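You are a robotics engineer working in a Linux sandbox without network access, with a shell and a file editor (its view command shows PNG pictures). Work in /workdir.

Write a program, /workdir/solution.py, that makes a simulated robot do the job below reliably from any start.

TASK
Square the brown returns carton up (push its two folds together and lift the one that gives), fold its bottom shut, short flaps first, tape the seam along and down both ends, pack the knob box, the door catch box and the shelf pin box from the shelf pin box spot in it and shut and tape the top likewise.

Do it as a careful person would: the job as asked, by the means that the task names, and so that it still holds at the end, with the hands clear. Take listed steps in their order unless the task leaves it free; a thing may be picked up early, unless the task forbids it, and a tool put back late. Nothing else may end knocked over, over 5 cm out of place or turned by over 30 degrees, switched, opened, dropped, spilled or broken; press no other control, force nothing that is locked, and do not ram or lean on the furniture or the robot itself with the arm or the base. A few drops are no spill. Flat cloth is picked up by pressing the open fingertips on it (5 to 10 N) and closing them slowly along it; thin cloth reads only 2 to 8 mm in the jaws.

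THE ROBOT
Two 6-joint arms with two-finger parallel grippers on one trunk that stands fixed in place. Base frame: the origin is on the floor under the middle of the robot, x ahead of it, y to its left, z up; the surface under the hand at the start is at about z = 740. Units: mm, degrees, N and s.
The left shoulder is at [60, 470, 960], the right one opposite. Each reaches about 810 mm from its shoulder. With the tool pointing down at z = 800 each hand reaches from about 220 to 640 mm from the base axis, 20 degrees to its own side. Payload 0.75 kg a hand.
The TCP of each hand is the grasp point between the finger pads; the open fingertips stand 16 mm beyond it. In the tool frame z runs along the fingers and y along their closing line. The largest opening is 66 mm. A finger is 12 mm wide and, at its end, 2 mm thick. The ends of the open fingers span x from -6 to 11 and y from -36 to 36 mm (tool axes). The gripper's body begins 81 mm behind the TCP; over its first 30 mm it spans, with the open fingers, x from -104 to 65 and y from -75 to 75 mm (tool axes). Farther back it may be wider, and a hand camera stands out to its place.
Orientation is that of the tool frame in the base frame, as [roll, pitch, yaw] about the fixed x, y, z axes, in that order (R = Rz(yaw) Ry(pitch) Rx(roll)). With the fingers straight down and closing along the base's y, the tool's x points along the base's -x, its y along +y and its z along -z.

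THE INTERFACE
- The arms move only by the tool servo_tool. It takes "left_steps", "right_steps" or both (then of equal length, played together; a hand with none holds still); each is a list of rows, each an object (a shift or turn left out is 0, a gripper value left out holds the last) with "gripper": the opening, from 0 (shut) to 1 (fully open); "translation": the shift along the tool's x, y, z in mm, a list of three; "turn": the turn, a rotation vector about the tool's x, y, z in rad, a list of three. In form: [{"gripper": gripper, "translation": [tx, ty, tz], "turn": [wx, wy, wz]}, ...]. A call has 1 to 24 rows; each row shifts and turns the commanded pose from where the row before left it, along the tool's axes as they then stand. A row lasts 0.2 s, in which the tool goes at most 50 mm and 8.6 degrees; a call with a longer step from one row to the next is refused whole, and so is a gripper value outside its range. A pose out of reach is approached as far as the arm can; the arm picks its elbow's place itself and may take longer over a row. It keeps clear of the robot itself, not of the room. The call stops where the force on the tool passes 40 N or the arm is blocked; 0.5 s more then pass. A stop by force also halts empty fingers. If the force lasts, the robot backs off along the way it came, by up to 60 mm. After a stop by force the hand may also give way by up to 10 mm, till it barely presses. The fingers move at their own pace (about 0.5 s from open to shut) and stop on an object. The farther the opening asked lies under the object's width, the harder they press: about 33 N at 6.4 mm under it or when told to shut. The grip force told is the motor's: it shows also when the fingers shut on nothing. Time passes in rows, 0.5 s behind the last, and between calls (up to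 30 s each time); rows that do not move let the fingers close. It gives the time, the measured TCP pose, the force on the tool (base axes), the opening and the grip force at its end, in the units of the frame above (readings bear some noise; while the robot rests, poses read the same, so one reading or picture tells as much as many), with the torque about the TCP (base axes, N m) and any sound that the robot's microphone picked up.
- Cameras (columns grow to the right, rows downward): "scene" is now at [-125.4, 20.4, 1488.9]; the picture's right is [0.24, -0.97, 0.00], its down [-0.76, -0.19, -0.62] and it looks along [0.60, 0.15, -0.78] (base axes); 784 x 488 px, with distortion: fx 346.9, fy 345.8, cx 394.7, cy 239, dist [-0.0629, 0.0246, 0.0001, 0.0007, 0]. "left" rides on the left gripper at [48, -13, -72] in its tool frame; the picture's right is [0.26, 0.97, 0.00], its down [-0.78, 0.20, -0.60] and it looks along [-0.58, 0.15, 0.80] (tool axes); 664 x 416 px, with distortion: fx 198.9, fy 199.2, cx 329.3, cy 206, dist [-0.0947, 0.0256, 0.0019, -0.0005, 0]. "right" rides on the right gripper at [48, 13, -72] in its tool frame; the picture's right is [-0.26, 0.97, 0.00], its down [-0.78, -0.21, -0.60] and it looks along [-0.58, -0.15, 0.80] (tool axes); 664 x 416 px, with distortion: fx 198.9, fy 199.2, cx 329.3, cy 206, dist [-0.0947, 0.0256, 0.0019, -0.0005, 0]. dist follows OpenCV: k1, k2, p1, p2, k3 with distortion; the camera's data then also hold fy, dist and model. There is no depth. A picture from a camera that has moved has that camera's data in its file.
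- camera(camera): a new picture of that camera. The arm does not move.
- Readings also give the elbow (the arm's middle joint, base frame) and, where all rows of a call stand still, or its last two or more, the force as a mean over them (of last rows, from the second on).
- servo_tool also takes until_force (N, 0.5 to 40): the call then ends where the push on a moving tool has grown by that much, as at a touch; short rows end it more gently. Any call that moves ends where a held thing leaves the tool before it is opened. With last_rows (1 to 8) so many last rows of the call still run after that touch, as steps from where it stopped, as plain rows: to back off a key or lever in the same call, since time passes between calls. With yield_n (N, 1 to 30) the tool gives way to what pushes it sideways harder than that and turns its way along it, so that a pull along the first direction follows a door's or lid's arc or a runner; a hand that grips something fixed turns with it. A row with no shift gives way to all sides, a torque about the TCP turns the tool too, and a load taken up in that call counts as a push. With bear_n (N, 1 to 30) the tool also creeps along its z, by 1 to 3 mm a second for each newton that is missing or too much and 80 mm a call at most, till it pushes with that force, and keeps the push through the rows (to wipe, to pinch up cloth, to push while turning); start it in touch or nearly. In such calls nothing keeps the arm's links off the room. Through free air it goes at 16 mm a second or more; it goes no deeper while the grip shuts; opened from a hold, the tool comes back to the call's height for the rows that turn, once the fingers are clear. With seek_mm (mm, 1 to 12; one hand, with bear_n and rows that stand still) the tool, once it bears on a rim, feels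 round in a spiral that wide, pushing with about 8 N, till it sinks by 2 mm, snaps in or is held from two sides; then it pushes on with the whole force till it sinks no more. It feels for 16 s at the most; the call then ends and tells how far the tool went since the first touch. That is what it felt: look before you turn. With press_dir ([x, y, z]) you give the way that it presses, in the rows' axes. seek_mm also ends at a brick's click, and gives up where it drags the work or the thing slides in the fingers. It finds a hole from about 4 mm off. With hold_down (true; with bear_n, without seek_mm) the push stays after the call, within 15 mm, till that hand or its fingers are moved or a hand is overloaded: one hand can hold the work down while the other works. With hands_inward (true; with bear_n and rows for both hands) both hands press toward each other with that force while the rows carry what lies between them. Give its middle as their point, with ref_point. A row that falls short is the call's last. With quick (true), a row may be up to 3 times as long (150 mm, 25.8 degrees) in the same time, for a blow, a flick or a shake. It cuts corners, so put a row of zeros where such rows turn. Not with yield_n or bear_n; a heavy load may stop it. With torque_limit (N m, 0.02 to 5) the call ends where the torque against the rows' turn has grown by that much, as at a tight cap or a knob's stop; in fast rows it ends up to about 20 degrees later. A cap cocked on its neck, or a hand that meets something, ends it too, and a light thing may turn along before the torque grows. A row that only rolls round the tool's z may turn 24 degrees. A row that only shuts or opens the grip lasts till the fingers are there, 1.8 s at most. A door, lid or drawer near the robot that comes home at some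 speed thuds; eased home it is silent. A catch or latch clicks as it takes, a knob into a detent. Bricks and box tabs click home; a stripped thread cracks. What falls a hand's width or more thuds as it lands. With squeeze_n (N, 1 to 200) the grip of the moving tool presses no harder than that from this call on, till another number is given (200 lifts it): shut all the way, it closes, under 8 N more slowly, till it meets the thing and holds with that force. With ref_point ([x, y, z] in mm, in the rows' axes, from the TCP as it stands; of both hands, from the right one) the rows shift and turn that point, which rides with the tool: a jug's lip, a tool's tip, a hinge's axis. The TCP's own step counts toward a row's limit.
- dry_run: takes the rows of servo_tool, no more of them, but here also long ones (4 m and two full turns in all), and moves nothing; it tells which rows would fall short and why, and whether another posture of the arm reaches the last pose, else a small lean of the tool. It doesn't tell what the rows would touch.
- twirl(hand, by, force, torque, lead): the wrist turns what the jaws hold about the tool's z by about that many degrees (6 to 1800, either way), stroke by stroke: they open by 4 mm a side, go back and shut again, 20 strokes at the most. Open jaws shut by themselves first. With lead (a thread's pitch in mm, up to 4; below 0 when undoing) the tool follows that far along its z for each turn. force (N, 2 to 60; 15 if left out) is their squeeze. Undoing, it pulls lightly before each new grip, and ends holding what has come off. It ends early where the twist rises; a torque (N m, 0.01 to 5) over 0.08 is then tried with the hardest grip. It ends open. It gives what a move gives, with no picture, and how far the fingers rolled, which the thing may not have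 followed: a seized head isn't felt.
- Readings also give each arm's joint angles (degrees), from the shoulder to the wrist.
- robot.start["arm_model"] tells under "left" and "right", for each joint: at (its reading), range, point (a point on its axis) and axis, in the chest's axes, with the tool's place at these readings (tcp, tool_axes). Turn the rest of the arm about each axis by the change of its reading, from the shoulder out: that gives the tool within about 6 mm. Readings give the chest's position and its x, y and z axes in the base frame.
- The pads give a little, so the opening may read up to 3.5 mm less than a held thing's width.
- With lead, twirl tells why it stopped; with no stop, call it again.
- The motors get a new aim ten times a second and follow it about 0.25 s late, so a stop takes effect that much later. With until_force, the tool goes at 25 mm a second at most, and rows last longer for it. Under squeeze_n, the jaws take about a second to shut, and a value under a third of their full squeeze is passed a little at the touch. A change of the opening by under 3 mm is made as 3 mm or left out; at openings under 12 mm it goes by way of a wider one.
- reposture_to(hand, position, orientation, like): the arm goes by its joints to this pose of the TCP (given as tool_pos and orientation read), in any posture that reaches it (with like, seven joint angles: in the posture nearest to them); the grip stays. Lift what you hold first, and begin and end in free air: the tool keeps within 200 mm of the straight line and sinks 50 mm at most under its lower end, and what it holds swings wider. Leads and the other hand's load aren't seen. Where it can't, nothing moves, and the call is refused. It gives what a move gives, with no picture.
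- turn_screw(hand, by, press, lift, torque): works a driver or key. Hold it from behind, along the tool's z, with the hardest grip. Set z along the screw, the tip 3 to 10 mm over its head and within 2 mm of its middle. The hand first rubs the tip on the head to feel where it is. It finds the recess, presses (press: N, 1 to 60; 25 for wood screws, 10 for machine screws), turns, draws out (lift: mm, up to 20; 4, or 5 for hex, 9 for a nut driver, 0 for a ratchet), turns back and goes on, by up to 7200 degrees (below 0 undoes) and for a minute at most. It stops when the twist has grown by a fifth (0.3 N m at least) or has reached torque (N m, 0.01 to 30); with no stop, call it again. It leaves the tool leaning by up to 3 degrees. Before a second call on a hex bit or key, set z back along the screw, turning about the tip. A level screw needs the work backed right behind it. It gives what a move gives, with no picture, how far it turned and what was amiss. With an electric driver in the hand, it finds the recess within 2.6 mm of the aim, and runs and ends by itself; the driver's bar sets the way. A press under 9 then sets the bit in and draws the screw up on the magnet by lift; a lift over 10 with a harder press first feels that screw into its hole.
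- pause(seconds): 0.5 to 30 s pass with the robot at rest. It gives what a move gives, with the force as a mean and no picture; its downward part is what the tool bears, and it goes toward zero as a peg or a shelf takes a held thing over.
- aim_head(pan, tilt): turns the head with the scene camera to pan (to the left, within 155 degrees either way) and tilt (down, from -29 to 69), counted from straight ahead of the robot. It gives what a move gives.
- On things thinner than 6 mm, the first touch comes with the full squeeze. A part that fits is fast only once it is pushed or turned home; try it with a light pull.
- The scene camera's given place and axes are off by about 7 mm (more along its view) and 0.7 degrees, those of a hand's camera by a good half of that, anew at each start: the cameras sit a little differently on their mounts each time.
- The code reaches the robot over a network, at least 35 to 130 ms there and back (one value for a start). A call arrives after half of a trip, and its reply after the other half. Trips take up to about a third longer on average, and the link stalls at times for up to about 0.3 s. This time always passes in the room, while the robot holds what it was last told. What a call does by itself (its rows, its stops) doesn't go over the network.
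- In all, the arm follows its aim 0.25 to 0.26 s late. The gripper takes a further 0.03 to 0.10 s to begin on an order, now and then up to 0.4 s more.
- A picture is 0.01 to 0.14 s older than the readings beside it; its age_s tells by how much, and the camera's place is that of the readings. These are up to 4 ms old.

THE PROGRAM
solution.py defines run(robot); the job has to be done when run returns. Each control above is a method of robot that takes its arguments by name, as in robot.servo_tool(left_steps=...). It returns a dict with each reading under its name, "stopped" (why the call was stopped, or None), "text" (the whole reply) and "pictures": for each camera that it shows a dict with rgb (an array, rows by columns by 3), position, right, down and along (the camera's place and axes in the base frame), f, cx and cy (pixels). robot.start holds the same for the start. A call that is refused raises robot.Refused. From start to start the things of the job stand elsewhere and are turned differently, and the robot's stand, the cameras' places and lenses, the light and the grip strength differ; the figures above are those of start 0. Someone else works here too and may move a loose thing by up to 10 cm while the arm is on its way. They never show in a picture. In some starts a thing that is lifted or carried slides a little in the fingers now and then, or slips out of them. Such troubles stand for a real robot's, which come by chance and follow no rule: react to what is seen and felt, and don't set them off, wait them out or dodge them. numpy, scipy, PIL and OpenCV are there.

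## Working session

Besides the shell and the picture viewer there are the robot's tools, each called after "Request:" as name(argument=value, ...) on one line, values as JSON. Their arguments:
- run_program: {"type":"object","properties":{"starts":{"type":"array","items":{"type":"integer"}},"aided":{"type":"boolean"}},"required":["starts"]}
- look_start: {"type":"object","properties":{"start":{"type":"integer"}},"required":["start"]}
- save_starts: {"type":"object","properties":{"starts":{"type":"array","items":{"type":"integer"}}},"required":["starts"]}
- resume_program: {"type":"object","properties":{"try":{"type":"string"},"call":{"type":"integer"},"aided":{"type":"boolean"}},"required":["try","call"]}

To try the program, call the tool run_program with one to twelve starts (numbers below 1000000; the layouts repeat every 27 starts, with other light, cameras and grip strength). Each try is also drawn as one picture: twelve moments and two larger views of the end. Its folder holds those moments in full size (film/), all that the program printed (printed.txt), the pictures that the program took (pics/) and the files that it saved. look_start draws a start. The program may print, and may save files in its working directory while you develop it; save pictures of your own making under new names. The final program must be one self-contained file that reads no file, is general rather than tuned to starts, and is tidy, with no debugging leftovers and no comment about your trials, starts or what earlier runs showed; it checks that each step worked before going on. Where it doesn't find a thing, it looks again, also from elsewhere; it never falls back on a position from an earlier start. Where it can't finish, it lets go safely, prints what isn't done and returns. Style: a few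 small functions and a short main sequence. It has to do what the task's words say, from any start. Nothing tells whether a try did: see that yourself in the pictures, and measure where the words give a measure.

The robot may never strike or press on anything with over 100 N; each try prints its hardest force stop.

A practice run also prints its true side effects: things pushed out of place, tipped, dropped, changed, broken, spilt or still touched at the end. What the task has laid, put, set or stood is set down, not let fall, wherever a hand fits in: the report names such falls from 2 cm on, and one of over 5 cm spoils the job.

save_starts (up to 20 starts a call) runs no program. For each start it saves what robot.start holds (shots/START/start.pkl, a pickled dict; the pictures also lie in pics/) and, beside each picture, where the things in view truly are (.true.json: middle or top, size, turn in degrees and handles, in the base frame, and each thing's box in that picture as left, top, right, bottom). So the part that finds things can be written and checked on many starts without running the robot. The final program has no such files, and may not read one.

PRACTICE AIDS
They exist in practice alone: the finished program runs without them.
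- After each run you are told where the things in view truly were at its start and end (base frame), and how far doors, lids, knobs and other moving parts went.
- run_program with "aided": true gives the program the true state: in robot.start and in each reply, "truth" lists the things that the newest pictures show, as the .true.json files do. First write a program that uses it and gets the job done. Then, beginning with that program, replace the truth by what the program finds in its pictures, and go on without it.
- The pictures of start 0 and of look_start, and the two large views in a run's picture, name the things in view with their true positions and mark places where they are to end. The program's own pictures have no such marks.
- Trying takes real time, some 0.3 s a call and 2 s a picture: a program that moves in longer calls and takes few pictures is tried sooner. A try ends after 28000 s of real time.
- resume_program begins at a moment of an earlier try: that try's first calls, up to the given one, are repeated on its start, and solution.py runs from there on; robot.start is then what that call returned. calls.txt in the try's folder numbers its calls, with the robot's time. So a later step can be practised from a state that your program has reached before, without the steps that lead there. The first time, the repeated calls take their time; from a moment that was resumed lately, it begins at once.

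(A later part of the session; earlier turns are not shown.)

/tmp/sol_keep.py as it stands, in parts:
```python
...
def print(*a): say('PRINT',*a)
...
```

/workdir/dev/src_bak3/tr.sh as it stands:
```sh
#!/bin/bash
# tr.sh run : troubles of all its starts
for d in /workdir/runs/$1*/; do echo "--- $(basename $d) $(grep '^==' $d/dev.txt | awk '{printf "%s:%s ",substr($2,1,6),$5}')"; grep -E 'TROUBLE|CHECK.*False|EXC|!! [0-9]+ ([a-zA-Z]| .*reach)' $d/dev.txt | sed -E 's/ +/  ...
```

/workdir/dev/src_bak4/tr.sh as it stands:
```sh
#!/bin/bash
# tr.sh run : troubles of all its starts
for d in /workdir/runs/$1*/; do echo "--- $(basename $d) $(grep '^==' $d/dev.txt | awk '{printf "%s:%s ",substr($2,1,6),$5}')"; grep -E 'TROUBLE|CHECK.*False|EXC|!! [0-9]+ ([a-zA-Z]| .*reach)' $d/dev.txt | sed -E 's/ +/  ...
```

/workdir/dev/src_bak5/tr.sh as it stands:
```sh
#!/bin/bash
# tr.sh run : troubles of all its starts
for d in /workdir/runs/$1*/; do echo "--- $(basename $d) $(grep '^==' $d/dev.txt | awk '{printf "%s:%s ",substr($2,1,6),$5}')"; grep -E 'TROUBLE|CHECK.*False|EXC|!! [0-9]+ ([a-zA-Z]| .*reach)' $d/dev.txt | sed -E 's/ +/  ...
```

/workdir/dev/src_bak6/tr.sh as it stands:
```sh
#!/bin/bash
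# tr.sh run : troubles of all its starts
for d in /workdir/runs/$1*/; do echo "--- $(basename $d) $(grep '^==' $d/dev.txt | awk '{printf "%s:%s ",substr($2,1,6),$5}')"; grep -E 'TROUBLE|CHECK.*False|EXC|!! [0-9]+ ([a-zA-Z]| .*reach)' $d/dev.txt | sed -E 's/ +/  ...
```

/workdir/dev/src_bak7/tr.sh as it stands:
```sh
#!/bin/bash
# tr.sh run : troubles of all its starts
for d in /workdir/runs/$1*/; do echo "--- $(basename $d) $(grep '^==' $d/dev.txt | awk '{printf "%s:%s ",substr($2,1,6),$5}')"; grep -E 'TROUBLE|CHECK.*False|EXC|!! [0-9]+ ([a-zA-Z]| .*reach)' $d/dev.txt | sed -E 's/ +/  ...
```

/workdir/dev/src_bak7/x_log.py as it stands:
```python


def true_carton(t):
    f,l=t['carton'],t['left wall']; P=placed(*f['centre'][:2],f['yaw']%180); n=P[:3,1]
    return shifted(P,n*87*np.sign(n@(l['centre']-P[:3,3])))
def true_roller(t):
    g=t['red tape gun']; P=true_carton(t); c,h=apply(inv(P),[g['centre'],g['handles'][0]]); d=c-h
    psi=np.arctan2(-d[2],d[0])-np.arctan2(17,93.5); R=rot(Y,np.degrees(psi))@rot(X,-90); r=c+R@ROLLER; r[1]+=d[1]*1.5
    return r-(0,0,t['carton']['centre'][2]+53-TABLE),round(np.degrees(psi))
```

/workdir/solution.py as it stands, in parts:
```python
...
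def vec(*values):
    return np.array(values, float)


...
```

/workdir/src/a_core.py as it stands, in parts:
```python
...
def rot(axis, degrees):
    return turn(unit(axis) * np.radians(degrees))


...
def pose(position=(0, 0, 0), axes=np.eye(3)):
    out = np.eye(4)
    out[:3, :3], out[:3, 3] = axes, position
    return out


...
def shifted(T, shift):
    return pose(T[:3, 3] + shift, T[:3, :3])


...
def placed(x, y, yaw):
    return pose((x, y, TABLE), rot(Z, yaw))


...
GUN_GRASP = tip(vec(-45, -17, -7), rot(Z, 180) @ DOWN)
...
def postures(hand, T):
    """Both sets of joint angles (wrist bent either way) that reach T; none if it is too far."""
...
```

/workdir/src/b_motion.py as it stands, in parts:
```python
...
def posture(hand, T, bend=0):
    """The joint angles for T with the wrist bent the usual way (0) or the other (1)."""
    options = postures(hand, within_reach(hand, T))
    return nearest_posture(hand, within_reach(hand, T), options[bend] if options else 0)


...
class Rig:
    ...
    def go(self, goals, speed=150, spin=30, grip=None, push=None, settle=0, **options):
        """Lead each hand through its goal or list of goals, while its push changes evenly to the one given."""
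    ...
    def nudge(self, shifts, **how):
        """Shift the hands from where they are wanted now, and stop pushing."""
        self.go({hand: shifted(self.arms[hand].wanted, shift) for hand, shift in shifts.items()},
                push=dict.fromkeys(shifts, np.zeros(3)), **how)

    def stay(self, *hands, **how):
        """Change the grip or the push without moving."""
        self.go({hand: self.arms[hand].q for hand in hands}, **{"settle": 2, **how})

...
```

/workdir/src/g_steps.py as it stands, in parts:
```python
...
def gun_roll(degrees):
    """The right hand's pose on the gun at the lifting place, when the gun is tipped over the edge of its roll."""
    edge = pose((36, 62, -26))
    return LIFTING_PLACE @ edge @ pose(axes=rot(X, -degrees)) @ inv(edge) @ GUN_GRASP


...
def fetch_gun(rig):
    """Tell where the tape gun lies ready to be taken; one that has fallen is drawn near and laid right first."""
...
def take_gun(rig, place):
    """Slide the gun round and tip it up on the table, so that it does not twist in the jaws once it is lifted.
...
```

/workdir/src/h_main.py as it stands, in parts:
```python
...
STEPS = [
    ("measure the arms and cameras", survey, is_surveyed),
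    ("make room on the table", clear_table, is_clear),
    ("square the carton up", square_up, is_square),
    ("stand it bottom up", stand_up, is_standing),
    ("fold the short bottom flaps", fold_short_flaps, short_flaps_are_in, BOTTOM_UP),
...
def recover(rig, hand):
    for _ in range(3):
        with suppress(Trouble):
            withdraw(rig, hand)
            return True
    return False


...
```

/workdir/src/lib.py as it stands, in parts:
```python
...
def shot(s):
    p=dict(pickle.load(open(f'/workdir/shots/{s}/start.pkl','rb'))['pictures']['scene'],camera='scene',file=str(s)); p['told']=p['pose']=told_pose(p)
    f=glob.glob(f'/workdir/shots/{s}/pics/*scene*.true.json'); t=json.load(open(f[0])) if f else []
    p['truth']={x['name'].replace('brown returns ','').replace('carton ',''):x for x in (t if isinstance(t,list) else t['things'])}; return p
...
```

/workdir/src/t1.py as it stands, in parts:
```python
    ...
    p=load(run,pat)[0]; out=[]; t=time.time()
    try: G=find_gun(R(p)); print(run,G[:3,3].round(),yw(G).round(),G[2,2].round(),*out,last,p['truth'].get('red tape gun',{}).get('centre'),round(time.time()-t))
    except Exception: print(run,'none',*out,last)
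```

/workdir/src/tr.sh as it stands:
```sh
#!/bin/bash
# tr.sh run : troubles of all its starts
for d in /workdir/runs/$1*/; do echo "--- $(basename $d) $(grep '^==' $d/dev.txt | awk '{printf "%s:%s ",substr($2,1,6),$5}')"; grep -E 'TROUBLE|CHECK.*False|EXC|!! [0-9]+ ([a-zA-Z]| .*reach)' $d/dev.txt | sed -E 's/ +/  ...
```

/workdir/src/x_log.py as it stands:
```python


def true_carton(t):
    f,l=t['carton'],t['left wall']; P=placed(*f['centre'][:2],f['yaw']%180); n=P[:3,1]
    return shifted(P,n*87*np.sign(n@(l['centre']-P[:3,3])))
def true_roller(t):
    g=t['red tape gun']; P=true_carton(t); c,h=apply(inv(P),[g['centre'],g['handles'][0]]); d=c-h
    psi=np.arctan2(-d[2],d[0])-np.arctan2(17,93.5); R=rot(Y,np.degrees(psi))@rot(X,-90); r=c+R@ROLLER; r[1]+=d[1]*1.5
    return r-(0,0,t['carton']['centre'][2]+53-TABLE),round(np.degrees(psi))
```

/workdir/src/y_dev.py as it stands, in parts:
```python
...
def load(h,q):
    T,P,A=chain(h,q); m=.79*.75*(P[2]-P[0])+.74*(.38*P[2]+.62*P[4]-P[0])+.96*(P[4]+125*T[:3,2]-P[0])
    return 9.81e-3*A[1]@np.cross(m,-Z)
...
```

View /workdir/pics/m.png

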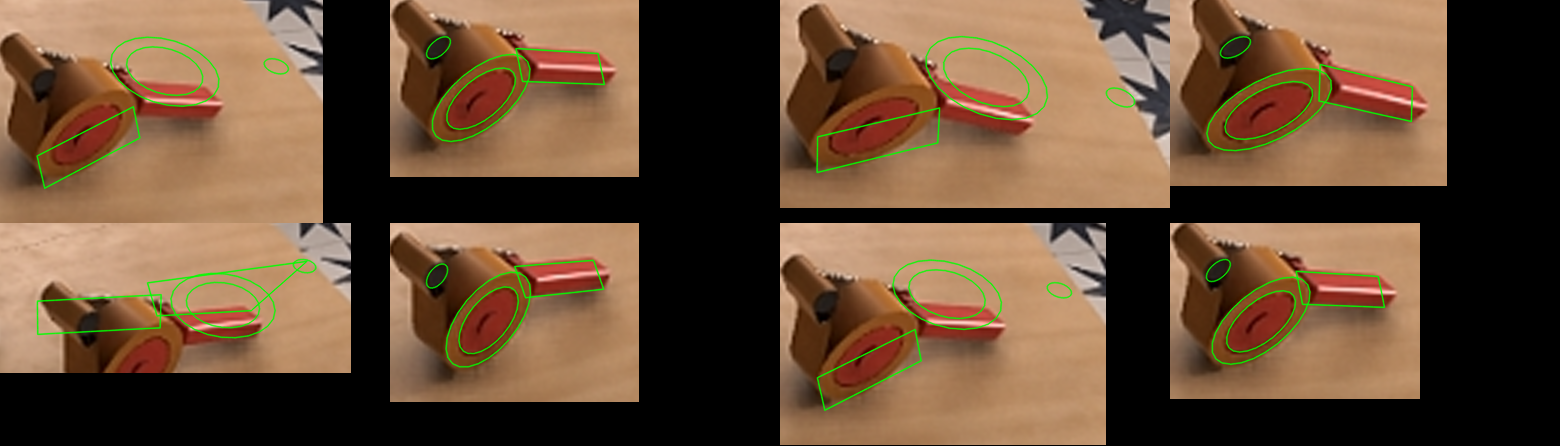

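```bash
cd /workdir/src; cat > x_edge.py <<'EOF'


def edge_goal(x,y,yaw): return placed(x,y,yaw)@pose(66*Z,rot(Y,-20.5)@rot(X,-80))@GUN_GRASP
def spoil(rig,*where):
    take_gun(rig,fetch_gun(rig)); G=edge_goal(*where)
    rig.go({'right':[shifted(gun_roll(60),120*Z),posture('right',shifted(G,80*Z),1),G]},speed=100,settle=2)
    del rig.put_down['right']; rig.stay('right',grip=0.8,push={'right':np.zeros(3)},settle=4)
    rig.nudge({'right':-55*G[:3,2]},speed=50); recover(rig,'right')
def yes(rig,*a): return True
EDGE=[[(540,-520,95),(430,-400,150)],[(470,-430,125),(380,-350,175)],[(500,-380,110),(340,-330,195)]]
def PLAN():
    k=int(abs(START['right_tool_pos'][0])*10)%3
    return [('survey',*STEPS[0]),('spoil','s',spoil,yes,*EDGE[k][0]),('tidy',*STEPS[-1]),('spoil2','s',spoil,yes,*EDGE[k][1]),('tidy2',*STEPS[-1])]
EOF
cat > /tmp/t.py <<'EOF'
from lib import *
exec(open('/workdir/src/x_edge.py').read())
print(posture('right',shifted(gun_roll(60),120*Z),1))
for w in sum(EDGE,[]):
    G=edge_goal(*w); print(w,[postures('right',T)[1].round() for T in (shifted(G,80*Z),G,G@pose(-55*Z))])
for s in (4,23,22): t=shot(s)['truth']; print(s,t['carton'].get('centre'),t['red tape gun']['centre'])
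EOF
./py /tmp/t.py
```

```text
[ -8.88  -7.49 143.66  -2.72 -16.19  92.18]
(540, -520, 95) [array([-25.,  28., 129., -38., -62., 125.]), array([-25.,  44., 124., -35., -71., 117.]), array([-31.,  41., 134., -40., -77., 114.])]
(430, -400, 150) [array([-23.,  32., 120., -91., -80., 139.]), array([-23.,  46., 116., -90., -80., 129.]), array([-32.,  45., 116., -98., -83., 130.])]
(470, -430, 125) [array([-24.,  28., 130., -68., -71., 132.]), array([-24.,  44., 125., -65., -76., 121.]), array([-34.,  42., 130., -74., -78., 119.])]
(380, -350, 175) [array([ -13.,   34.,  114., -105.,  -88.,  142.]), array([ -13.,   48.,  110., -105.,  -86.,  132.]), array([ -21.,   47.,  107., -112.,  -90.,  135.])]
(500, -380, 110) [array([ -8.,  26., 137., -34., -66., 121.]), array([ -8.,  43., 132., -32., -77., 113.]), array([-15.,  41., 141., -38., -82., 109.])]
(340, -330, 195) [array([  -6.,   36.,  109., -115.,  -95.,  142.]), array([  -6.,   49.,  105., -116.,  -92.,  134.]), array([ -13.,   50.,  100., -122.,  -97.,  137.])]Traceback (most recent call last):
  File "/tmp/t.py", line 6, in <module>
    for s in (4,23,22): t=shot(s)['truth']; print(s,t['carton'].get('centre'),t['red tape gun']['centre'])
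                                                    ~^^^^^^^^^^
KeyError: 'carton'
```

```bash
cd /workdir/src; python3 - <<'EOF'
import pickle
sig=[list(pickle.load(open(f'/workdir/shots/{s}/start.pkl','rb'))['right_tool_pos']) for s in (4,23,22)]
s=open('x_edge.py').read()
s=s[:s.index('EDGE=')]+f'''EDGE=[[(540,-520,95),(430,-430,150)],[(470,-460,125),(400,-400,172)],[(500,-480,110),(360,-390,190)]]
SIG={sig}
FULL=PLAN
def PLAN():
    k=[i for i,s in enumerate(SIG) if np.abs(vec(*s)-START['right_tool_pos']).max()<2]
    if not k: return FULL()
    k=k[0]
    return [('survey',*STEPS[0]),('spoil','s',spoil,yes,*EDGE[k][0]),('tidy',*STEPS[-1]),('spoil2','s',spoil,yes,*EDGE[k][1]),('tidy2',*STEPS[-1])]
_run=run
def run(robot):
    globals()['START']=robot.start; _run(robot)
'''
open('x_edge.py','w').write(s); print(sig)
EOF
cat smoke.py | head -50; { cat [a-h]_*.py x_log.py y_dev.py x_edge.py; echo "FILM={'roll':24}; LIMIT=4"; } > ../solution.py; python3 -m pyflakes ../solution.py | head; ./smoke.py 2>&1 | tail -5
```

```text
[[338.4, -103.2, 999.0], [332.2, -121.2, 997.6], [344.3, -81.3, 987.9]]
#!/usr/bin/env python3
# runs every step and check on a fake robot, to catch plain Python errors
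import sys,os,pickle,glob,traceback,builtins
os.makedirs('/tmp/dry',exist_ok=True); os.chdir('/tmp/dry')
for f in glob.glob('*'): os.remove(f)
exec(compile(open('/workdir/solution.py').read(),'/workdir/solution.py','exec'))
class Fake:
    class Refused(Exception): pass
    start=pickle.load(open('/workdir/shots/25/start.pkl','rb'))
    def __getattr__(s,name):
        def f(**k):
            r=dict(s.start,stopped=None,left_grip_width=50,right_grip_width=22)
            for h in HANDS: r[h+'_joint angles']=np.insert(rig.arms[h].q,2,0)
            if k.get('camera') in HANDS:
                h=k['camera']; T=rig.arms[h].wanted@rig.mounts[h]
                r['pictures']={h:dict(s.start['pictures'][h],position=T[:3,3],right=T[:3,0],down=T[:3,1],along=T[:3,2])}
            return r
        return f
key='_fit' if '_fit' in globals() else 'fit'; F=globals()[key]
def quick(pic,shape,guess,slack,bends=(),tries=0):
    b=np.array([np.mean(x) for x in bends]); shape(*b[:,None])
    return Sighting(shape,TURNING_PLACE if tries==12000 and 'tap' not in what and 'fold the long' not in what else TAPING_PLACE if tries==12000 else guess,b,1,1)
globals()[key]=quick
matches=lambda pics:0
fit_errors=lambda *a:({c:(np.zeros(6),np.eye(4)) for c in CAMERAS},1)
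rig=globals().get('DevRig',Rig)(Fake()); rig.step='x'; getattr(rig,'begin',int)()
for what,step,check,*a in STEPS+[('rec',withdraw,recover,h) for h in HANDS]:
    for f in step,check:
        try: f(rig,*a)
        except Trouble as e: builtins.print(f.__name__,'trouble',e); [rig.anchor(h,REST[h]) for h in HANDS]
if 'DO' in globals(): DO(rig,*STEPS[0]); pickle.dumps(rig.pics); pickle.dumps(rig.log); pickle.dumps({k:v for k,v in rig.__dict__.items() if k not in('robot','carton','arms','put_down')})
builtins.print('smoke ok')
square_up trouble the carton does not stay where it is put
smoke ok
python3.13: No module named pyflakes
```

Request:
run_program(starts=[4,22,23,47,48,55], aided=true)

```text
start 4: the program ran to its end; ended at 575 s after 184 calls; force stops 0; side effects: none; picture: runs/069_start4/film.png
truly, at the start (base frame, mm): knob box middle [319.0, 132.0, 759.0], turned 3.0 degrees; brown returns carton inside top [415.0, -55.0, 828.0], turned -90.0 degrees; door catch box middle [468.0, 162.0, 755.0], turned -86.0 degrees; shelf pin box middle [570.0, 170.0, 757.0], turned -81.0 degrees; brown returns carton front bottom flap middle [366.0, -55.0, 742.0], turned to 0.0 degrees (shut 90.0, open 0.0); brown returns carton left bottom flap middle [370.0, -20.0, 749.0], turned to 0.0 degrees (shut 90.0, open 0.0); brown returns carton back bottom flap middle [366.0, -225.0, 752.0], turned to 0.0 degrees (shut 90.0, open 0.0); brown returns carton left wall middle [460.0, -20.0, 749.0], turned to 2.0 degrees (shut 90.0, open 0.0); brown returns carton right bottom flap middle [370.0, -260.0, 745.0], turned to -0.0 degrees (shut 90.0, open 0.0); brown returns carton back wall middle [460.0, -225.0, 752.0], turned to 178.0 degrees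 (shut 90.0, open 0.0); brown returns carton left top flap middle [550.0, -20.0, 749.0], turned to 0.0 degrees (shut 90.0, open 0.0); brown returns carton front top flap middle [554.0, -55.0, 742.0], turned to 0.0 degrees (shut 90.0, open 0.0); brown returns carton back top flap middle [554.0, -225.0, 752.0], turned to 0.0 degrees (shut 90.0, open 0.0)
truly, at the end (base frame, mm): knob box middle [319.0, 132.0, 759.0], turned 3.0 degrees; brown returns carton inside top [415.0, -55.0, 828.0], turned -90.0 degrees; door catch box middle [468.0, 162.0, 755.0], turned -86.0 degrees; shelf pin box middle [570.0, 170.0, 757.0], turned -81.0 degrees; red tape gun middle [469.0, -499.0, 769.0], turned 12.0 degrees
truly, parts that move: brown returns carton front bottom flap turns from 90 (shut) to 0 (open) degrees: 0 at the start, 0 to 0 on the way, 0 at the end; brown returns carton left bottom flap turns from 90 (shut) to 0 (open) degrees: 0 at the start, 0 to 0 on the way, 0 at the end; brown returns carton back bottom flap turns from 90 (shut) to 0 (open) degrees: 0 at the start, 0 to 0 on the way, 0 at the end; brown returns carton left wall turns from 90 (shut) to 0 (open) degrees: 2 at the start, 2 to 2 on the way, 2 at the end; brown returns carton right bottom flap turns from 90 (shut) to 0 (open) degrees: -0 at the start, -0 to -0 on the way, -0 at the end; brown returns carton back wall turns from 90 (shut) to 0 (open) degrees: 178 at the start, 178 to 178 on the way, 178 at the end; brown returns carton left top flap turns from 90 (shut) to 0 (open) degrees: 0 at the start, 0 to 0 on the way, 0 at the end; brown returns carton front top flap turns from 90 (shut) to 0 (open) degrees: 0 at the start, 0 to 0 on the way, 0 at the end

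start 22: the program ran to its end; ended at 597 s after 173 calls; force stops 0; side effects: none; picture: runs/069_start22/film.png
truly, at the start (base frame, mm): brown returns carton middle [408.0, -61.0, 742.0], turned -82.0 degrees; knob box middle [342.0, 185.0, 759.0], turned 163.0 degrees; brown returns carton inside top [364.0, -67.0, 828.0], turned -82.0 degrees; door catch box middle [494.0, 222.0, 755.0], turned -90.0 degrees; shelf pin box middle [575.0, 188.0, 757.0], turned -92.0 degrees; brown returns carton left bottom flap middle [314.0, -39.0, 749.0], turned to 0.0 degrees (shut 90.0, open 0.0); brown returns carton front bottom flap middle [315.0, -74.0, 742.0], turned to 0.0 degrees (shut 90.0, open 0.0); brown returns carton left wall middle [403.0, -26.0, 749.0], turned to 2.0 degrees (shut 90.0, open 0.0); brown returns carton back bottom flap middle [340.0, -243.0, 752.0], turned to 0.0 degrees (shut 90.0, open 0.0); brown returns carton left top flap middle [492.0, -13.0, 749.0], turned to 0.0 degrees (shut 90.0, open 0.0); brown returns carton back wall middle [432.0, -229.0, 752.0], turned to 178.0 degrees (shut 90.0, open 0.0); brown returns carton front top flap middle [501.0, -47.0, 742.0], turned to 0.0 degrees (shut 90.0, open 0.0); brown returns carton back top flap middle [525.0, -215.0, 752.0], turned to 0.0 degrees (shut 90.0, open 0.0)
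truly, at the end (base frame, mm): knob box middle [342.0, 185.0, 759.0], turned 163.0 degrees; brown returns carton inside top [370.0, -44.0, 828.0], turned -87.0 degrees; door catch box middle [494.0, 222.0, 755.0], turned -90.0 degrees; shelf pin box middle [575.0, 188.0, 757.0], turned -92.0 degrees; red tape gun middle [486.0, -519.0, 769.0], turned 1.0 degrees
truly, parts that move: brown returns carton left bottom flap turns from 90 (shut) to 0 (open) degrees: 0 at the start, 0 to 0 on the way, 0 at the end; brown returns carton front bottom flap turns from 90 (shut) to 0 (open) degrees: 0 at the start, 0 to 0 on the way, 0 at the end; brown returns carton left wall turns from 90 (shut) to 0 (open) degrees: 2 at the start, 2 to 2 on the way, 2 at the end; brown returns carton back bottom flap turns from 90 (shut) to 0 (open) degrees: 0 at the start, 0 to 0 on the way, 0 at the end; brown returns carton left top flap turns from 90 (shut) to 0 (open) degrees: 0 at the start, 0 to 0 on the way, 0 at the end; brown returns carton back wall turns from 90 (shut) to 0 (open) degrees: 178 at the start, 178 to 178 on the way, 178 at the end; brown returns carton front top flap turns from 90 (shut) to 0 (open) degrees: 0 at the start, 0 to 0 on the way, 0 at the end; brown returns carton back top flap turns from 90 (shut) to 0 (open) degrees: 0 at the start, 0 to 0 on the way, 0 at the end

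start 23: the program ran to its end; ended at 214 s after 80 calls; force stops 0; side effects: returns gun on the floor; picture: runs/069_start23/film.png
truly, at the start (base frame, mm): knob box middle [311.0, 202.0, 759.0], turned 131.0 degrees; brown returns carton inside top [409.0, -57.0, 828.0], turned -94.0 degrees; door catch box middle [414.0, 234.0, 755.0], turned -72.0 degrees; shelf pin box middle [537.0, 138.0, 757.0], turned -96.0 degrees; brown returns carton front bottom flap middle [360.0, -53.0, 742.0], turned to 0.0 degrees (shut 90.0, open 0.0); brown returns carton back bottom flap middle [349.0, -223.0, 752.0], turned to 0.0 degrees (shut 90.0, open 0.0); brown returns carton left bottom flap middle [366.0, -19.0, 749.0], turned to 0.0 degrees (shut 90.0, open 0.0); brown returns carton back wall middle [442.0, -229.0, 752.0], turned to 178.0 degrees (shut 90.0, open 0.0); brown returns carton left wall middle [456.0, -25.0, 749.0], turned to 2.0 degrees (shut 90.0, open 0.0); brown returns carton front top flap middle [547.0, -66.0, 742.0], turned to 0.0 degrees (shut 90.0, open 0.0); brown returns carton left top flap middle [546.0, -31.0, 749.0], turned to 0.0 degrees (shut 90.0, open 0.0); brown returns carton back top flap middle [536.0, -236.0, 752.0], turned to 0.0 degrees (shut 90.0, open 0.0)
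truly, at the end (base frame, mm): knob box middle [311.0, 202.0, 759.0], turned 131.0 degrees; brown returns carton inside top [408.0, -56.0, 828.0], turned -95.0 degrees; door catch box middle [414.0, 234.0, 755.0], turned -72.0 degrees; shelf pin box middle [537.0, 138.0, 757.0], turned -96.0 degrees
truly, parts that move: brown returns carton front bottom flap turns from 90 (shut) to 0 (open) degrees: 0 at the start, 0 to 0 on the way, 0 at the end; brown returns carton back bottom flap turns from 90 (shut) to 0 (open) degrees: 0 at the start, 0 to 0 on the way, 0 at the end; brown returns carton left bottom flap turns from 90 (shut) to 0 (open) degrees: 0 at the start, 0 to 0 on the way, 0 at the end; brown returns carton back wall turns from 90 (shut) to 0 (open) degrees: 178 at the start, 178 to 178 on the way, 178 at the end; brown returns carton left wall turns from 90 (shut) to 0 (open) degrees: 2 at the start, 2 to 2 on the way, 2 at the end; brown returns carton front top flap turns from 90 (shut) to 0 (open) degrees: 0 at the start, 0 to 0.1 on the way, 0.1 at the end; brown returns carton left top flap turns from 90 (shut) to 0 (open) degrees: 0 at the start, 0 to 0 on the way, 0 at the end; brown returns carton back top flap turns from 90 (shut) to 0 (open) degrees: 0 at the start, -0.5 to 0 on the way, -0 at the end

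start 47: the program ran to its end; ended at 1282 s after 503 calls; force stops 0; side effects: none; picture: runs/069_start47/film.png
truly, at the start (base frame, mm): knob box middle [360.0, 167.0, 759.0], turned 8.0 degrees; brown returns carton inside top [446.0, -69.0, 828.0], turned -74.0 degrees; door catch box middle [468.0, 165.0, 755.0], turned 58.0 degrees; shelf pin box middle [585.0, 160.0, 757.0], turned -92.0 degrees; brown returns carton left bottom flap middle [392.0, -47.0, 749.0], turned to 0.0 degrees (shut 90.0, open 0.0); brown returns carton front bottom flap middle [398.0, -82.0, 742.0], turned to 0.0 degrees (shut 90.0, open 0.0); brown returns carton left wall middle [479.0, -23.0, 749.0], turned to 2.0 degrees (shut 90.0, open 0.0); brown returns carton back bottom flap middle [444.0, -246.0, 752.0], turned to 0.0 degrees (shut 90.0, open 0.0); brown returns carton back wall middle [535.0, -220.0, 752.0], turned to 178.0 degrees (shut 90.0, open 0.0); brown returns carton left top flap middle [566.0, 2.0, 749.0], turned to 0.0 degrees (shut 90.0, open 0.0); brown returns carton front top flap middle [579.0, -31.0, 742.0], turned to 0.0 degrees (shut 90.0, open 0.0); brown returns carton back top flap middle [625.0, -195.0, 752.0], turned to 0.0 degrees (shut 90.0, open 0.0)
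truly, at the end (base frame, mm): brown returns carton middle [472.0, -24.0, 792.0], turned -50.0 degrees; knob box middle [436.0, -59.0, 766.0], turned -51.0 degrees; brown returns carton inside top [406.0, -80.0, 748.0], turned -50.0 degrees; door catch box middle [379.0, -108.0, 762.0], turned 130.0 degrees; shelf pin box middle [424.0, -67.0, 802.0], turned 39.0 degrees; red tape gun middle [492.0, -552.0, 769.0], turned -2.0 degrees
truly, parts that move: brown returns carton left bottom flap turns from 90 (shut) to 0 (open) degrees: 0 at the start, 0 to 149.9 on the way, 89.7 at the end; brown returns carton front bottom flap turns from 90 (shut) to 0 (open) degrees: 0 at the start, 0 to 90.3 on the way, 90 at the end; brown returns carton left wall turns from 90 (shut) to 0 (open) degrees: 2 at the start, 2 to 135 on the way, 88.1 at the end; brown returns carton back bottom flap turns from 90 (shut) to 0 (open) degrees: 0 at the start, 0 to 90.3 on the way, 90 at the end; brown returns carton back wall turns from 90 (shut) to 0 (open) degrees: 178 at the start, 45 to 178 on the way, 91.9 at the end; brown returns carton left top flap turns from 90 (shut) to 0 (open) degrees: 0 at the start, 0 to 149.8 on the way, 91.7 at the end; brown returns carton front top flap turns from 90 (shut) to 0 (open) degrees: 0 at the start, -58.8 to 90.4 on the way, 90.3 at the end; brown returns carton back top flap turns from 90 (shut) to 0 (open) degrees: 0 at the start, -61.4 to 90.3 on the way, 90.2 at the end

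start 48: the program ran to its end; ended at 1219 s after 483 calls; force stops 0; side effects: none; picture: runs/069_start48/film.png
truly, at the start (base frame, mm): knob box middle [346.0, 160.0, 759.0], turned -49.0 degrees; brown returns carton inside top [408.0, -47.0, 828.0], turned -106.0 degrees; door catch box middle [463.0, 226.0, 755.0], turned -101.0 degrees; shelf pin box middle [575.0, 129.0, 757.0], turned -114.0 degrees; brown returns carton front bottom flap middle [361.0, -34.0, 742.0], turned to 0.0 degrees (shut 90.0, open 0.0); brown returns carton left bottom flap middle [375.0, -1.0, 749.0], turned to 0.0 degrees (shut 90.0, open 0.0); brown returns carton back bottom flap middle [313.0, -197.0, 752.0], turned to 0.0 degrees (shut 90.0, open 0.0); brown returns carton left wall middle [461.0, -26.0, 749.0], turned to 2.0 degrees (shut 90.0, open 0.0); brown returns carton back wall middle [404.0, -223.0, 752.0], turned to 178.0 degrees (shut 90.0, open 0.0); brown returns carton front top flap middle [541.0, -86.0, 742.0], turned to 0.0 degrees (shut 90.0, open 0.0); brown returns carton left top flap middle [547.0, -51.0, 749.0], turned to 0.0 degrees (shut 90.0, open 0.0); brown returns carton back top flap middle [494.0, -249.0, 752.0], turned to 0.0 degrees (shut 90.0, open 0.0)
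truly, at the end (base frame, mm): brown returns carton middle [469.0, -20.0, 792.0], turned -50.0 degrees; knob box middle [435.0, -54.0, 766.0], turned -52.0 degrees; brown returns carton inside top [403.0, -76.0, 748.0], turned -50.0 degrees; door catch box middle [378.0, -104.0, 762.0], turned -50.0 degrees; shelf pin box middle [425.0, -61.0, 802.0], turned 40.0 degrees; red tape gun middle [494.0, -510.0, 769.0], turned 5.0 degrees
truly, parts that move: brown returns carton front bottom flap turns from 90 (shut) to 0 (open) degrees: 0 at the start, 0 to 90.3 on the way, 90 at the end; brown returns carton left bottom flap turns from 90 (shut) to 0 (open) degrees: 0 at the start, 0 to 150.5 on the way, 89.7 at the end; brown returns carton back bottom flap turns from 90 (shut) to 0 (open) degrees: 0 at the start, 0 to 90.4 on the way, 90 at the end; brown returns carton left wall turns from 90 (shut) to 0 (open) degrees: 2 at the start, 2 to 135 on the way, 88.2 at the end; brown returns carton back wall turns from 90 (shut) to 0 (open) degrees: 178 at the start, 45 to 178 on the way, 91.8 at the end; brown returns carton front top flap turns from 90 (shut) to 0 (open) degrees: 0 at the start, -57.4 to 90.4 on the way, 90.3 at the end; brown returns carton left top flap turns from 90 (shut) to 0 (open) degrees: 0 at the start, 0 to 150.2 on the way, 91.4 at the end; brown returns carton back top flap turns from 90 (shut) to 0 (open) degrees: 0 at the start, -60.8 to 90.3 on the way, 90.2 at the end

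start 55: the program ran to its end; ended at 1292 s after 499 calls; force stops 0; side effects: none; picture: runs/069_start55/film.png
truly, at the start (base frame, mm): knob box middle [323.0, 171.0, 759.0], turned -83.0 degrees; brown returns carton inside top [434.0, -126.0, 828.0], turned -110.0 degrees; door catch box middle [410.0, 150.0, 755.0], turned -95.0 degrees; shelf pin box middle [520.0, 120.0, 757.0], turned -81.0 degrees; brown returns carton back wall middle [419.0, -301.0, 752.0], turned to 178.0 degrees (shut 90.0, open 0.0); brown returns carton back top flap middle [507.0, -333.0, 752.0], turned to 0.0 degrees (shut 90.0, open 0.0); brown returns carton back bottom flap middle [330.0, -269.0, 752.0], turned to 0.0 degrees (shut 90.0, open 0.0); brown returns carton right bottom flap middle [322.0, -304.0, 745.0], turned to -0.0 degrees (shut 90.0, open 0.0); brown returns carton front top flap middle [564.0, -173.0, 742.0], turned to 0.0 degrees (shut 90.0, open 0.0); brown returns carton left wall middle [488.0, -108.0, 749.0], turned to 2.0 degrees (shut 90.0, open 0.0); brown returns carton front bottom flap middle [388.0, -110.0, 742.0], turned to 0.0 degrees (shut 90.0, open 0.0); brown returns carton left top flap middle [572.0, -138.0, 749.0], turned to 0.0 degrees (shut 90.0, open 0.0); brown returns carton left bottom flap middle [403.0, -78.0, 749.0], turned to 0.0 degrees (shut 90.0, open 0.0); red tape gun middle [420.0, -550.0, 769.0], turned 10.0 degrees; carton leaflet middle [780.0, -190.0, 873.0], turned -90.0 degrees
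truly, at the end (base frame, mm): brown returns carton middle [468.0, -20.0, 792.0], turned -50.0 degrees; knob box middle [435.0, -52.0, 766.0], turned -54.0 degrees; brown returns carton inside top [402.0, -76.0, 748.0], turned -50.0 degrees; door catch box middle [377.0, -104.0, 762.0], turned -50.0 degrees; shelf pin box middle [419.0, -65.0, 802.0], turned 40.0 degrees; red tape gun middle [434.0, -543.0, 769.0], turned 14.0 degrees
truly, parts that move: brown returns carton back wall turns from 90 (shut) to 0 (open) degrees: 178 at the start, 45 to 178 on the way, 91.5 at the end; brown returns carton back top flap turns from 90 (shut) to 0 (open) degrees: 0 at the start, -62.9 to 90.3 on the way, 90.2 at the end; brown returns carton back bottom flap turns from 90 (shut) to 0 (open) degrees: 0 at the start, 0 to 90.4 on the way, 90 at the end; brown returns carton right bottom flap turns from 90 (shut) to 0 (open) degrees: -0 at the start, -0 to 149.8 on the way, 89.7 at the end; brown returns carton front top flap turns from 90 (shut) to 0 (open) degrees: 0 at the start, -58.5 to 90.4 on the way, 90.3 at the end; brown returns carton left wall turns from 90 (shut) to 0 (open) degrees: 2 at the start, 2 to 135 on the way, 88.5 at the end; brown returns carton front bottom flap turns from 90 (shut) to 0 (open) degrees: 0 at the start, -0.2 to 90.3 on the way, 90 at the end; brown returns carton left top flap turns from 90 (shut) to 0 (open) degrees: 0 at the start, 0 to 149.8 on the way, 91.7 at the end
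```

```bash
cd /workdir/src; W=220 ./tr.sh 069; for s in 4 22 23; do echo "=== $s"; sed -n '/^== spoil/,$p' ../runs/069_start$s/dev.txt | grep -E "^==|   T |tip_gun|drag|confirm" | sed -E 's/ +/ /g; s/ q\[.*//' | cut -c1-110; done
```

```text
--- 069_start22 survey:0 spoil:31 tidy:51 spoil2:80 tidy2:97 finish: 
TROUBLE 104 the tape gun is not to be seen ['tidy_gun', 'fetch_gun', 'find_gun', 'search']
CHECK tidy2 False
TROUBLE 113 the tape gun has been moved ['tidy_gun', 'fetch_gun', 'tip_gun_flat', 'come_down', '<lambda>', 'confirm_gun', 'confirm']
CHECK tidy2 False
TROUBLE 129 the tape gun is not to be seen ['tidy_gun', 'fetch_gun', 'find_gun', 'search']
CHECK tidy2 False
tints 
--- 069_start23 survey:0 spoil:31 tidy:51 
TROUBLE 52 the right hand cannot reach [ 761. -137. 928.] ['tidy_gun', 'fetch_gun', 'tip_gun_flat', 'come_down', 'hover', 'posture', 'nearest_posture']
CHECK tidy False
TROUBLE 59 the right hand cannot reach [ 761. -137. 928.] ['tidy_gun', 'fetch_gun', 'tip_gun_flat', 'come_down', 'hover', 'posture', 'nearest_posture']
CHECK tidy False
TROUBLE 66 the right hand cannot reach [ 761. -137. 928.] ['tidy_gun', 'fetch_gun', 'tip_gun_flat', 'come_down', 'hover', 'posture', 'nearest_posture']
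CHECK tidy False
TROUBLE 73 the right hand cannot reach [ 761. -137. 928.] ['tidy_gun', 'fetch_gun', 'tip_gun_flat', 'come_down', 'hover', 'posture', 'nearest_posture']
CHECK tidy False
EXC Abort('put the tape gun back') [('run', 1493), ('DO', 1512), ('attempt', 1401), ('st', 1505)]
tints 
--- 069_start4 survey:0 spoil:31 tidy:51 spoil2:107 tidy2:128 finish: 
TROUBLE 81 the tape gun does not come to lie right ['tidy_gun', 'fetch_gun']
CHECK tidy False
TROUBLE 152 stopped in row 12 (right hand): the arm was blocked; the commanded pose is now the measured one ['tidy_gun', 'fetch_gun', 'lay_gun_right', 'go', 'play', 'play', 'call', 'call']
CHECK tidy2 False
tints 
--- 069_start47 survey:0 clear:31 square:92 stand:134 short1:146 long1:157 tape1:178 flip:270 splay:300 pack1:310 pack2:329 pack3:348 short2:377 long2:388 tape2:410 tidy:502 finish: 
tints |41 105 |65 109 
--- 069_start48 survey:0 clear:31 square:92 stand:132 short1:144 long1:155 tape1:176 flip:268 splay:290 pack1:300 pack2:319 pack3:338 short2:357 long2:368 tape2:390 tidy:482 finish: 
tints |64 107 |80 110 
--- 069_start55 survey:0 clear:31 square:92 stand:132 short1:144 long1:155 tape1:176 flip:267 splay:297 pack1:307 pack2:326 pack3:345 short2:364 long2:385 tape2:407 tidy:498 finish: 
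tints |33 106 |60 112 
=== 4
== spoil at call 31 cpu 16
 fit confirm_gun.confirm [ 472 -498 769] 11.6 [] d4/1 s863 q1.46
 fit confirm_gun.confirm [ 472 -498 769] 11.6 [] d4/1 s863 q1.47
== tidy at call 51 cpu 23
 T 52 red[516,-531,789]101/90
 fit confirm_gun.confirm [ 519 -522 789] 101.9 [] d10/0 s431 q0.97
 fit confirm_gun.confirm [ 519 -522 789] 102.0 [] d10/0 s411 q0.95
#55 t126 tip_gun_flat.come_down r p[573 -480 841] e[-1 3 -1] a1 F[2 0 3] g0.0
#56 t130 fetch_gun.tip_gun_flat r p[471 -504 844] e[2 1 2] a0 F[10 0 -2] g0.0
#57 t132 tip_gun_flat.rest r p[345 -602 1075] e[3 0 3] a0 F[8 -3 2] g0.0
 T 58 red[438,-545,789]119/90
 fit confirm_gun.confirm [ 440 -543 789] 118.7 [] d6/0 s677 q1.41
 fit confirm_gun.confirm [ 440 -543 789] 118.7 [] d6/0 s679 q1.42
#61 t155 tip_gun_flat.come_down r p[368 -548 842] e[0 1 0] a0 F[2 0 4] g0.0
#62 t159 fetch_gun.tip_gun_flat r p[463 -496 842] e[-1 0 0] a0 F[-9 0 2] g0.0
#63 t161 tip_gun_flat.rest r p[342 -600 1075] e[0 1 2] a0 F[7 -2 4] g0.0
 T 64 red[501,-519,789]100/90
 fit confirm_gun.confirm [ 504 -512 789] 100.5 [] d9/1 s370 q0.91
 fit confirm_gun.confirm [ 503 -500 789] 99.8 [] d21/0 s367 q0.91
#67 t185 tip_gun_flat.come_down r p[561 -474 843] e[0 0 1] a0 F[3 -1 3] g0.0
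#68 t189 fetch_gun.tip_gun_flat r p[456 -492 842] e[1 0 0] a1 F[10 0 -1] g0.0
#69 t191 tip_gun_flat.rest r p[343 -600 1074] e[1 1 2] a0 F[7 -2 2] g0.0
 T 70 red[422,-532,789]118/90
 fit confirm_gun.confirm [ 425 -530 789] 117.8 [] d7/0 s743 q1.51
 fit confirm_gun.confirm [ 425 -530 789] 117.8 [] d7/0 s742 q1.51
#73 t216 tip_gun_flat.come_down r p[350 -531 841] e[-2 3 -1] a1 F[1 0 5] g0.0
#74 t220 fetch_gun.tip_gun_flat r p[448 -482 841] e[-1 1 -1] a0 F[-9 0 2] g0.0
#75 t222 tip_gun_flat.rest r p[341 -600 1076] e[-1 1 3] a1 F[6 -3 3] g0.0
 T 76 red[485,-508,789]97/90
 fit confirm_gun.confirm [ 486 -500 789] 96.6 [] d9/0 s322 q0.80
 fit confirm_gun.confirm [ 486 -486 789] 97.0 [] d23/0 s394 q0.89
#79 t247 tip_gun_flat.come_down r p[546 -464 841] e[-2 1 -1] a1 F[2 -1 4] g0.0
#80 t251 fetch_gun.tip_gun_flat r p[438 -478 842] e[-1 0 -1] a0 F[9 1 -4] g0.0
#81 t253 tip_gun_flat.rest r p[344 -600 1076] e[2 1 3] a1 F[1 -1 -4] g0.0
 T 88 red[350,-539,767]138/176
 fit confirm_gun.confirm [ 354 -546 769] 137.5 [] d4/1 s336 q1.51
 fit confirm_gun.confirm [ 338 -531 769] 137.4 [] d20/1 s336 q1.66
 T 99 red[437,-533,769]7/0
 fit confirm_gun.confirm [ 440 -531 769] 9.1 [] d4/1 s908 q1.49
 fit confirm_gun.confirm [ 440 -531 769] 9.0 [] d4/1 s908 q1.49
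== spoil2 at call 107 cpu 154
 T 108 red[471,-500,769]11/0
 fit confirm_gun.confirm [ 473 -497 769] 12.6 [] d4/1 s910 q1.52
 fit confirm_gun.confirm [ 473 -497 769] 12.6 [] d4/1 s909 q1.52
== tidy2 at call 128 cpu 162
 T 129 red[422,-452,789]155/90
 fit confirm_gun.confirm [ 422 -453 789] 155.9 [] d8/0 s447 q1.14
 fit confirm_gun.confirm [ 422 -453 789] 155.8 [] d8/0 s451 q1.15
#132 t409 tip_gun_flat.come_down r p[420 -381 840] e[-1 2 -2] a1 F[2 1 3] g0.0
#133 t413 fetch_gun.tip_gun_flat r p[378 -482 844] e[1 2 2] a1 F[8 1 -2] g0.0
#134 t415 tip_gun_flat.rest r p[344 -599 1076] e[2 2 4] a1 F[2 -1 -5] g0.0
 T 135 red[392,-523,789]-179/90
 fit confirm_gun.confirm [ 393 -521 789] -178.3 [] d7/0 s311 q1.17
 fit confirm_gun.confirm [ 391 -521 789] -178.2 [] d9/0 s309 q1.16
#138 t443 tip_gun_flat.come_down r p[362 -591 842] e[-1 2 0] a1 F[2 0 4] g0.0
#139 t446 fetch_gun.tip_gun_flat r p[359 -482 844] e[1 1 2] a1 F[8 -2 -2] g0.0
#140 t449 tip_gun_flat.rest r p[343 -600 1076] e[1 1 3] a1 F[2 -1 -6] g0.0
 T 141 red[397,-460,789]160/90
 fit confirm_gun.confirm [ 393 -457 789] 160.8 [] d13/1 s356 q1.03
 fit confirm_gun.confirm [ 389 -455 789] 161.2 [] d17/0 s519 q1.21
#144 t475 tip_gun_flat.come_down r p[387 -390 840] e[-1 2 -3] a0 F[2 1 3] g0.0
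#145 t479 fetch_gun.tip_gun_flat r p[353 -494 842] e[0 1 0] a0 F[8 0 -3] g0.0
#146 t481 tip_gun_flat.rest r p[340 -602 1076] e[-2 0 3] a1 F[1 -1 -5] g0.0
 T 147 red[364,-573,767]-177/176
 fit confirm_gun.confirm [ 361 -568 769] -175.7 [] d9/2 s272 q1.28
 fit confirm_gun.confirm [ 363 -550 769] -175.9 [] d24/2 s278 q1.31
 T 164 red[399,-556,767]-166/176
 fit confirm_gun.confirm [ 399 -552 769] -165.1 [] d7/2 s237 q1.19
 fit confirm_gun.confirm [ 401 -557 769] -164.6 [] d3/1 s237 q1.20
 T 175 red[431,-533,769]8/0
 fit confirm_gun.confirm [ 434 -531 769] 9.2 [] d4/1 s955 q1.54
 fit confirm_gun.confirm [ 434 -531 769] 9.2 [] d4/1 s954 q1.54
 T 184 red[469,-499,769]12/0
== finished 184
=== 22
== spoil at call 31 cpu 15
 fit confirm_gun.confirm [ 483 -537 769] -15.1 [] d2/1 s1014 q1.75
 fit confirm_gun.confirm [ 483 -537 769] -15.0 [] d2/1 s1014 q1.75
== tidy at call 51 cpu 22
 T 52 red[573,-566,769]117/0
 fit confirm_gun.confirm [ 564 -574 769] 114.5 [] d1/1 s1358 q1.58
 fit confirm_gun.confirm [ 565 -573 769] 116.3 [] d1/0 s1366 q1.63
#55 t119 drag.come_down r p[553 -551 820] e[1 -1 -4] a0 F[2 0 3] g0.0
#56 t120 fetch_gun.drag r p[555 -550 815] e[3 0 3] a1 F[0 -1 15] g0.0
#57 t122 drag.stay r p[555 -551 815] e[3 -1 3] a1 F[-1 -1 21] g0.0
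#58 t125 fetch_gun.drag r p[412 -467 816] e[4 0 3] a1 F[10 -3 9] g0.0
#59 t128 drag.rest r p[341 -601 1076] e[-1 1 3] a1 F[2 0 -6] g0.0
 T 60 red[442,-490,769]122/0
 fit confirm_gun.confirm [ 434 -495 769] 121.6 [] d1/1 s922 q1.76
 fit confirm_gun.confirm [ 434 -495 769] 121.6 [] d1/1 s923 q1.76
 T 72 red[447,-523,769]10/0
 fit confirm_gun.confirm [ 441 -528 769] 10.1 [] d2/1 s1035 q1.70
 fit confirm_gun.confirm [ 441 -528 769] 10.1 [] d2/1 s1035 q1.69
== spoil2 at call 80 cpu 45
 T 81 red[485,-518,769]0/0
 fit confirm_gun.confirm [ 480 -525 769] 0.1 [] d2/1 s958 q1.65
 fit confirm_gun.confirm [ 480 -525 769] 0.0 [] d2/1 s958 q1.65
== tidy2 at call 97 cpu 53
 T 98 red[468,-436,789]-177/90
 fit confirm_gun.confirm [ 454 -443 789] -176.9 [] d10/0 s264 q0.88
 fit confirm_gun.confirm [ 392 -458 789] -176.4 [] d73/0 s386 q1.10
TROUBLE 113 the tape gun has been moved ['tidy_gun', 'fetch_gun', 'tip_gun_flat', 'come_down', '<lambda>', 'co
 fit confirm_gun.confirm [ 452 -444 789] -176.6 [] d10/0 s297 q0.91
 fit confirm_gun.confirm [ 419 -448 789] -172.7 [] d44/4 s351 q0.99
#142 t485 tip_gun_flat.come_down r p[423 -379 842] e[2 1 0] a0 F[1 0 4] g0.0
#143 t489 fetch_gun.tip_gun_flat r p[430 -489 847] e[3 1 5] a1 F[-8 2 2] g0.0
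#144 t491 tip_gun_flat.rest r p[340 -604 1073] e[-1 -2 1] a0 F[0 -1 -5] g0.0
 T 145 red[475,-504,789]-151/90
 fit confirm_gun.confirm [ 474 -510 789] -151.2 [] d4/0 s254 q1.03
 fit confirm_gun.confirm [ 466 -512 789] -151.8 [] d5/1 s276 q1.17
#148 t519 tip_gun_flat.come_down r p[466 -582 841] e[-2 2 -1] a0 F[2 0 4] g0.0
#149 t523 fetch_gun.tip_gun_flat r p[416 -488 842] e[0 0 0] a0 F[9 -1 -3] g0.0
#150 t525 tip_gun_flat.rest r p[346 -603 1076] e[4 -1 3] a1 F[2 0 -6] g0.0
 T 151 red[424,-390,769]-171/0
 fit confirm_gun.confirm [ 420 -397 769] -171.5 [] d1/0 s776 q1.57
 fit confirm_gun.confirm [ 420 -397 769] -171.6 [] d1/0 s776 q1.57
 T 164 red[447,-529,769]8/0
 fit confirm_gun.confirm [ 442 -534 769] 8.1 [] d2/1 s1004 q1.67
 fit confirm_gun.confirm [ 442 -534 769] 8.1 [] d2/1 s1004 q1.67
 T 173 red[486,-519,769]1/0
== finished 173
=== 23
== spoil at call 31 cpu 15
 fit confirm_gun.confirm [ 457 -488 769] 9.4 [] d3/1 s1026 q1.69
 fit confirm_gun.confirm [ 457 -488 769] 9.4 [] d3/1 s1024 q1.69
== tidy at call 51 cpu 22
TROUBLE 52 the right hand cannot reach [ 761. -137. 928.] ['tidy_gun', 'fetch_gun', 'tip_gun_flat', 'come_down
TROUBLE 59 the right hand cannot reach [ 761. -137. 928.] ['tidy_gun', 'fetch_gun', 'tip_gun_flat', 'come_down
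TROUBLE 66 the right hand cannot reach [ 761. -137. 928.] ['tidy_gun', 'fetch_gun', 'tip_gun_flat', 'come_down
TROUBLE 73 the right hand cannot reach [ 761. -137. 928.] ['tidy_gun', 'fetch_gun', 'tip_gun_flat', 'come_down
```

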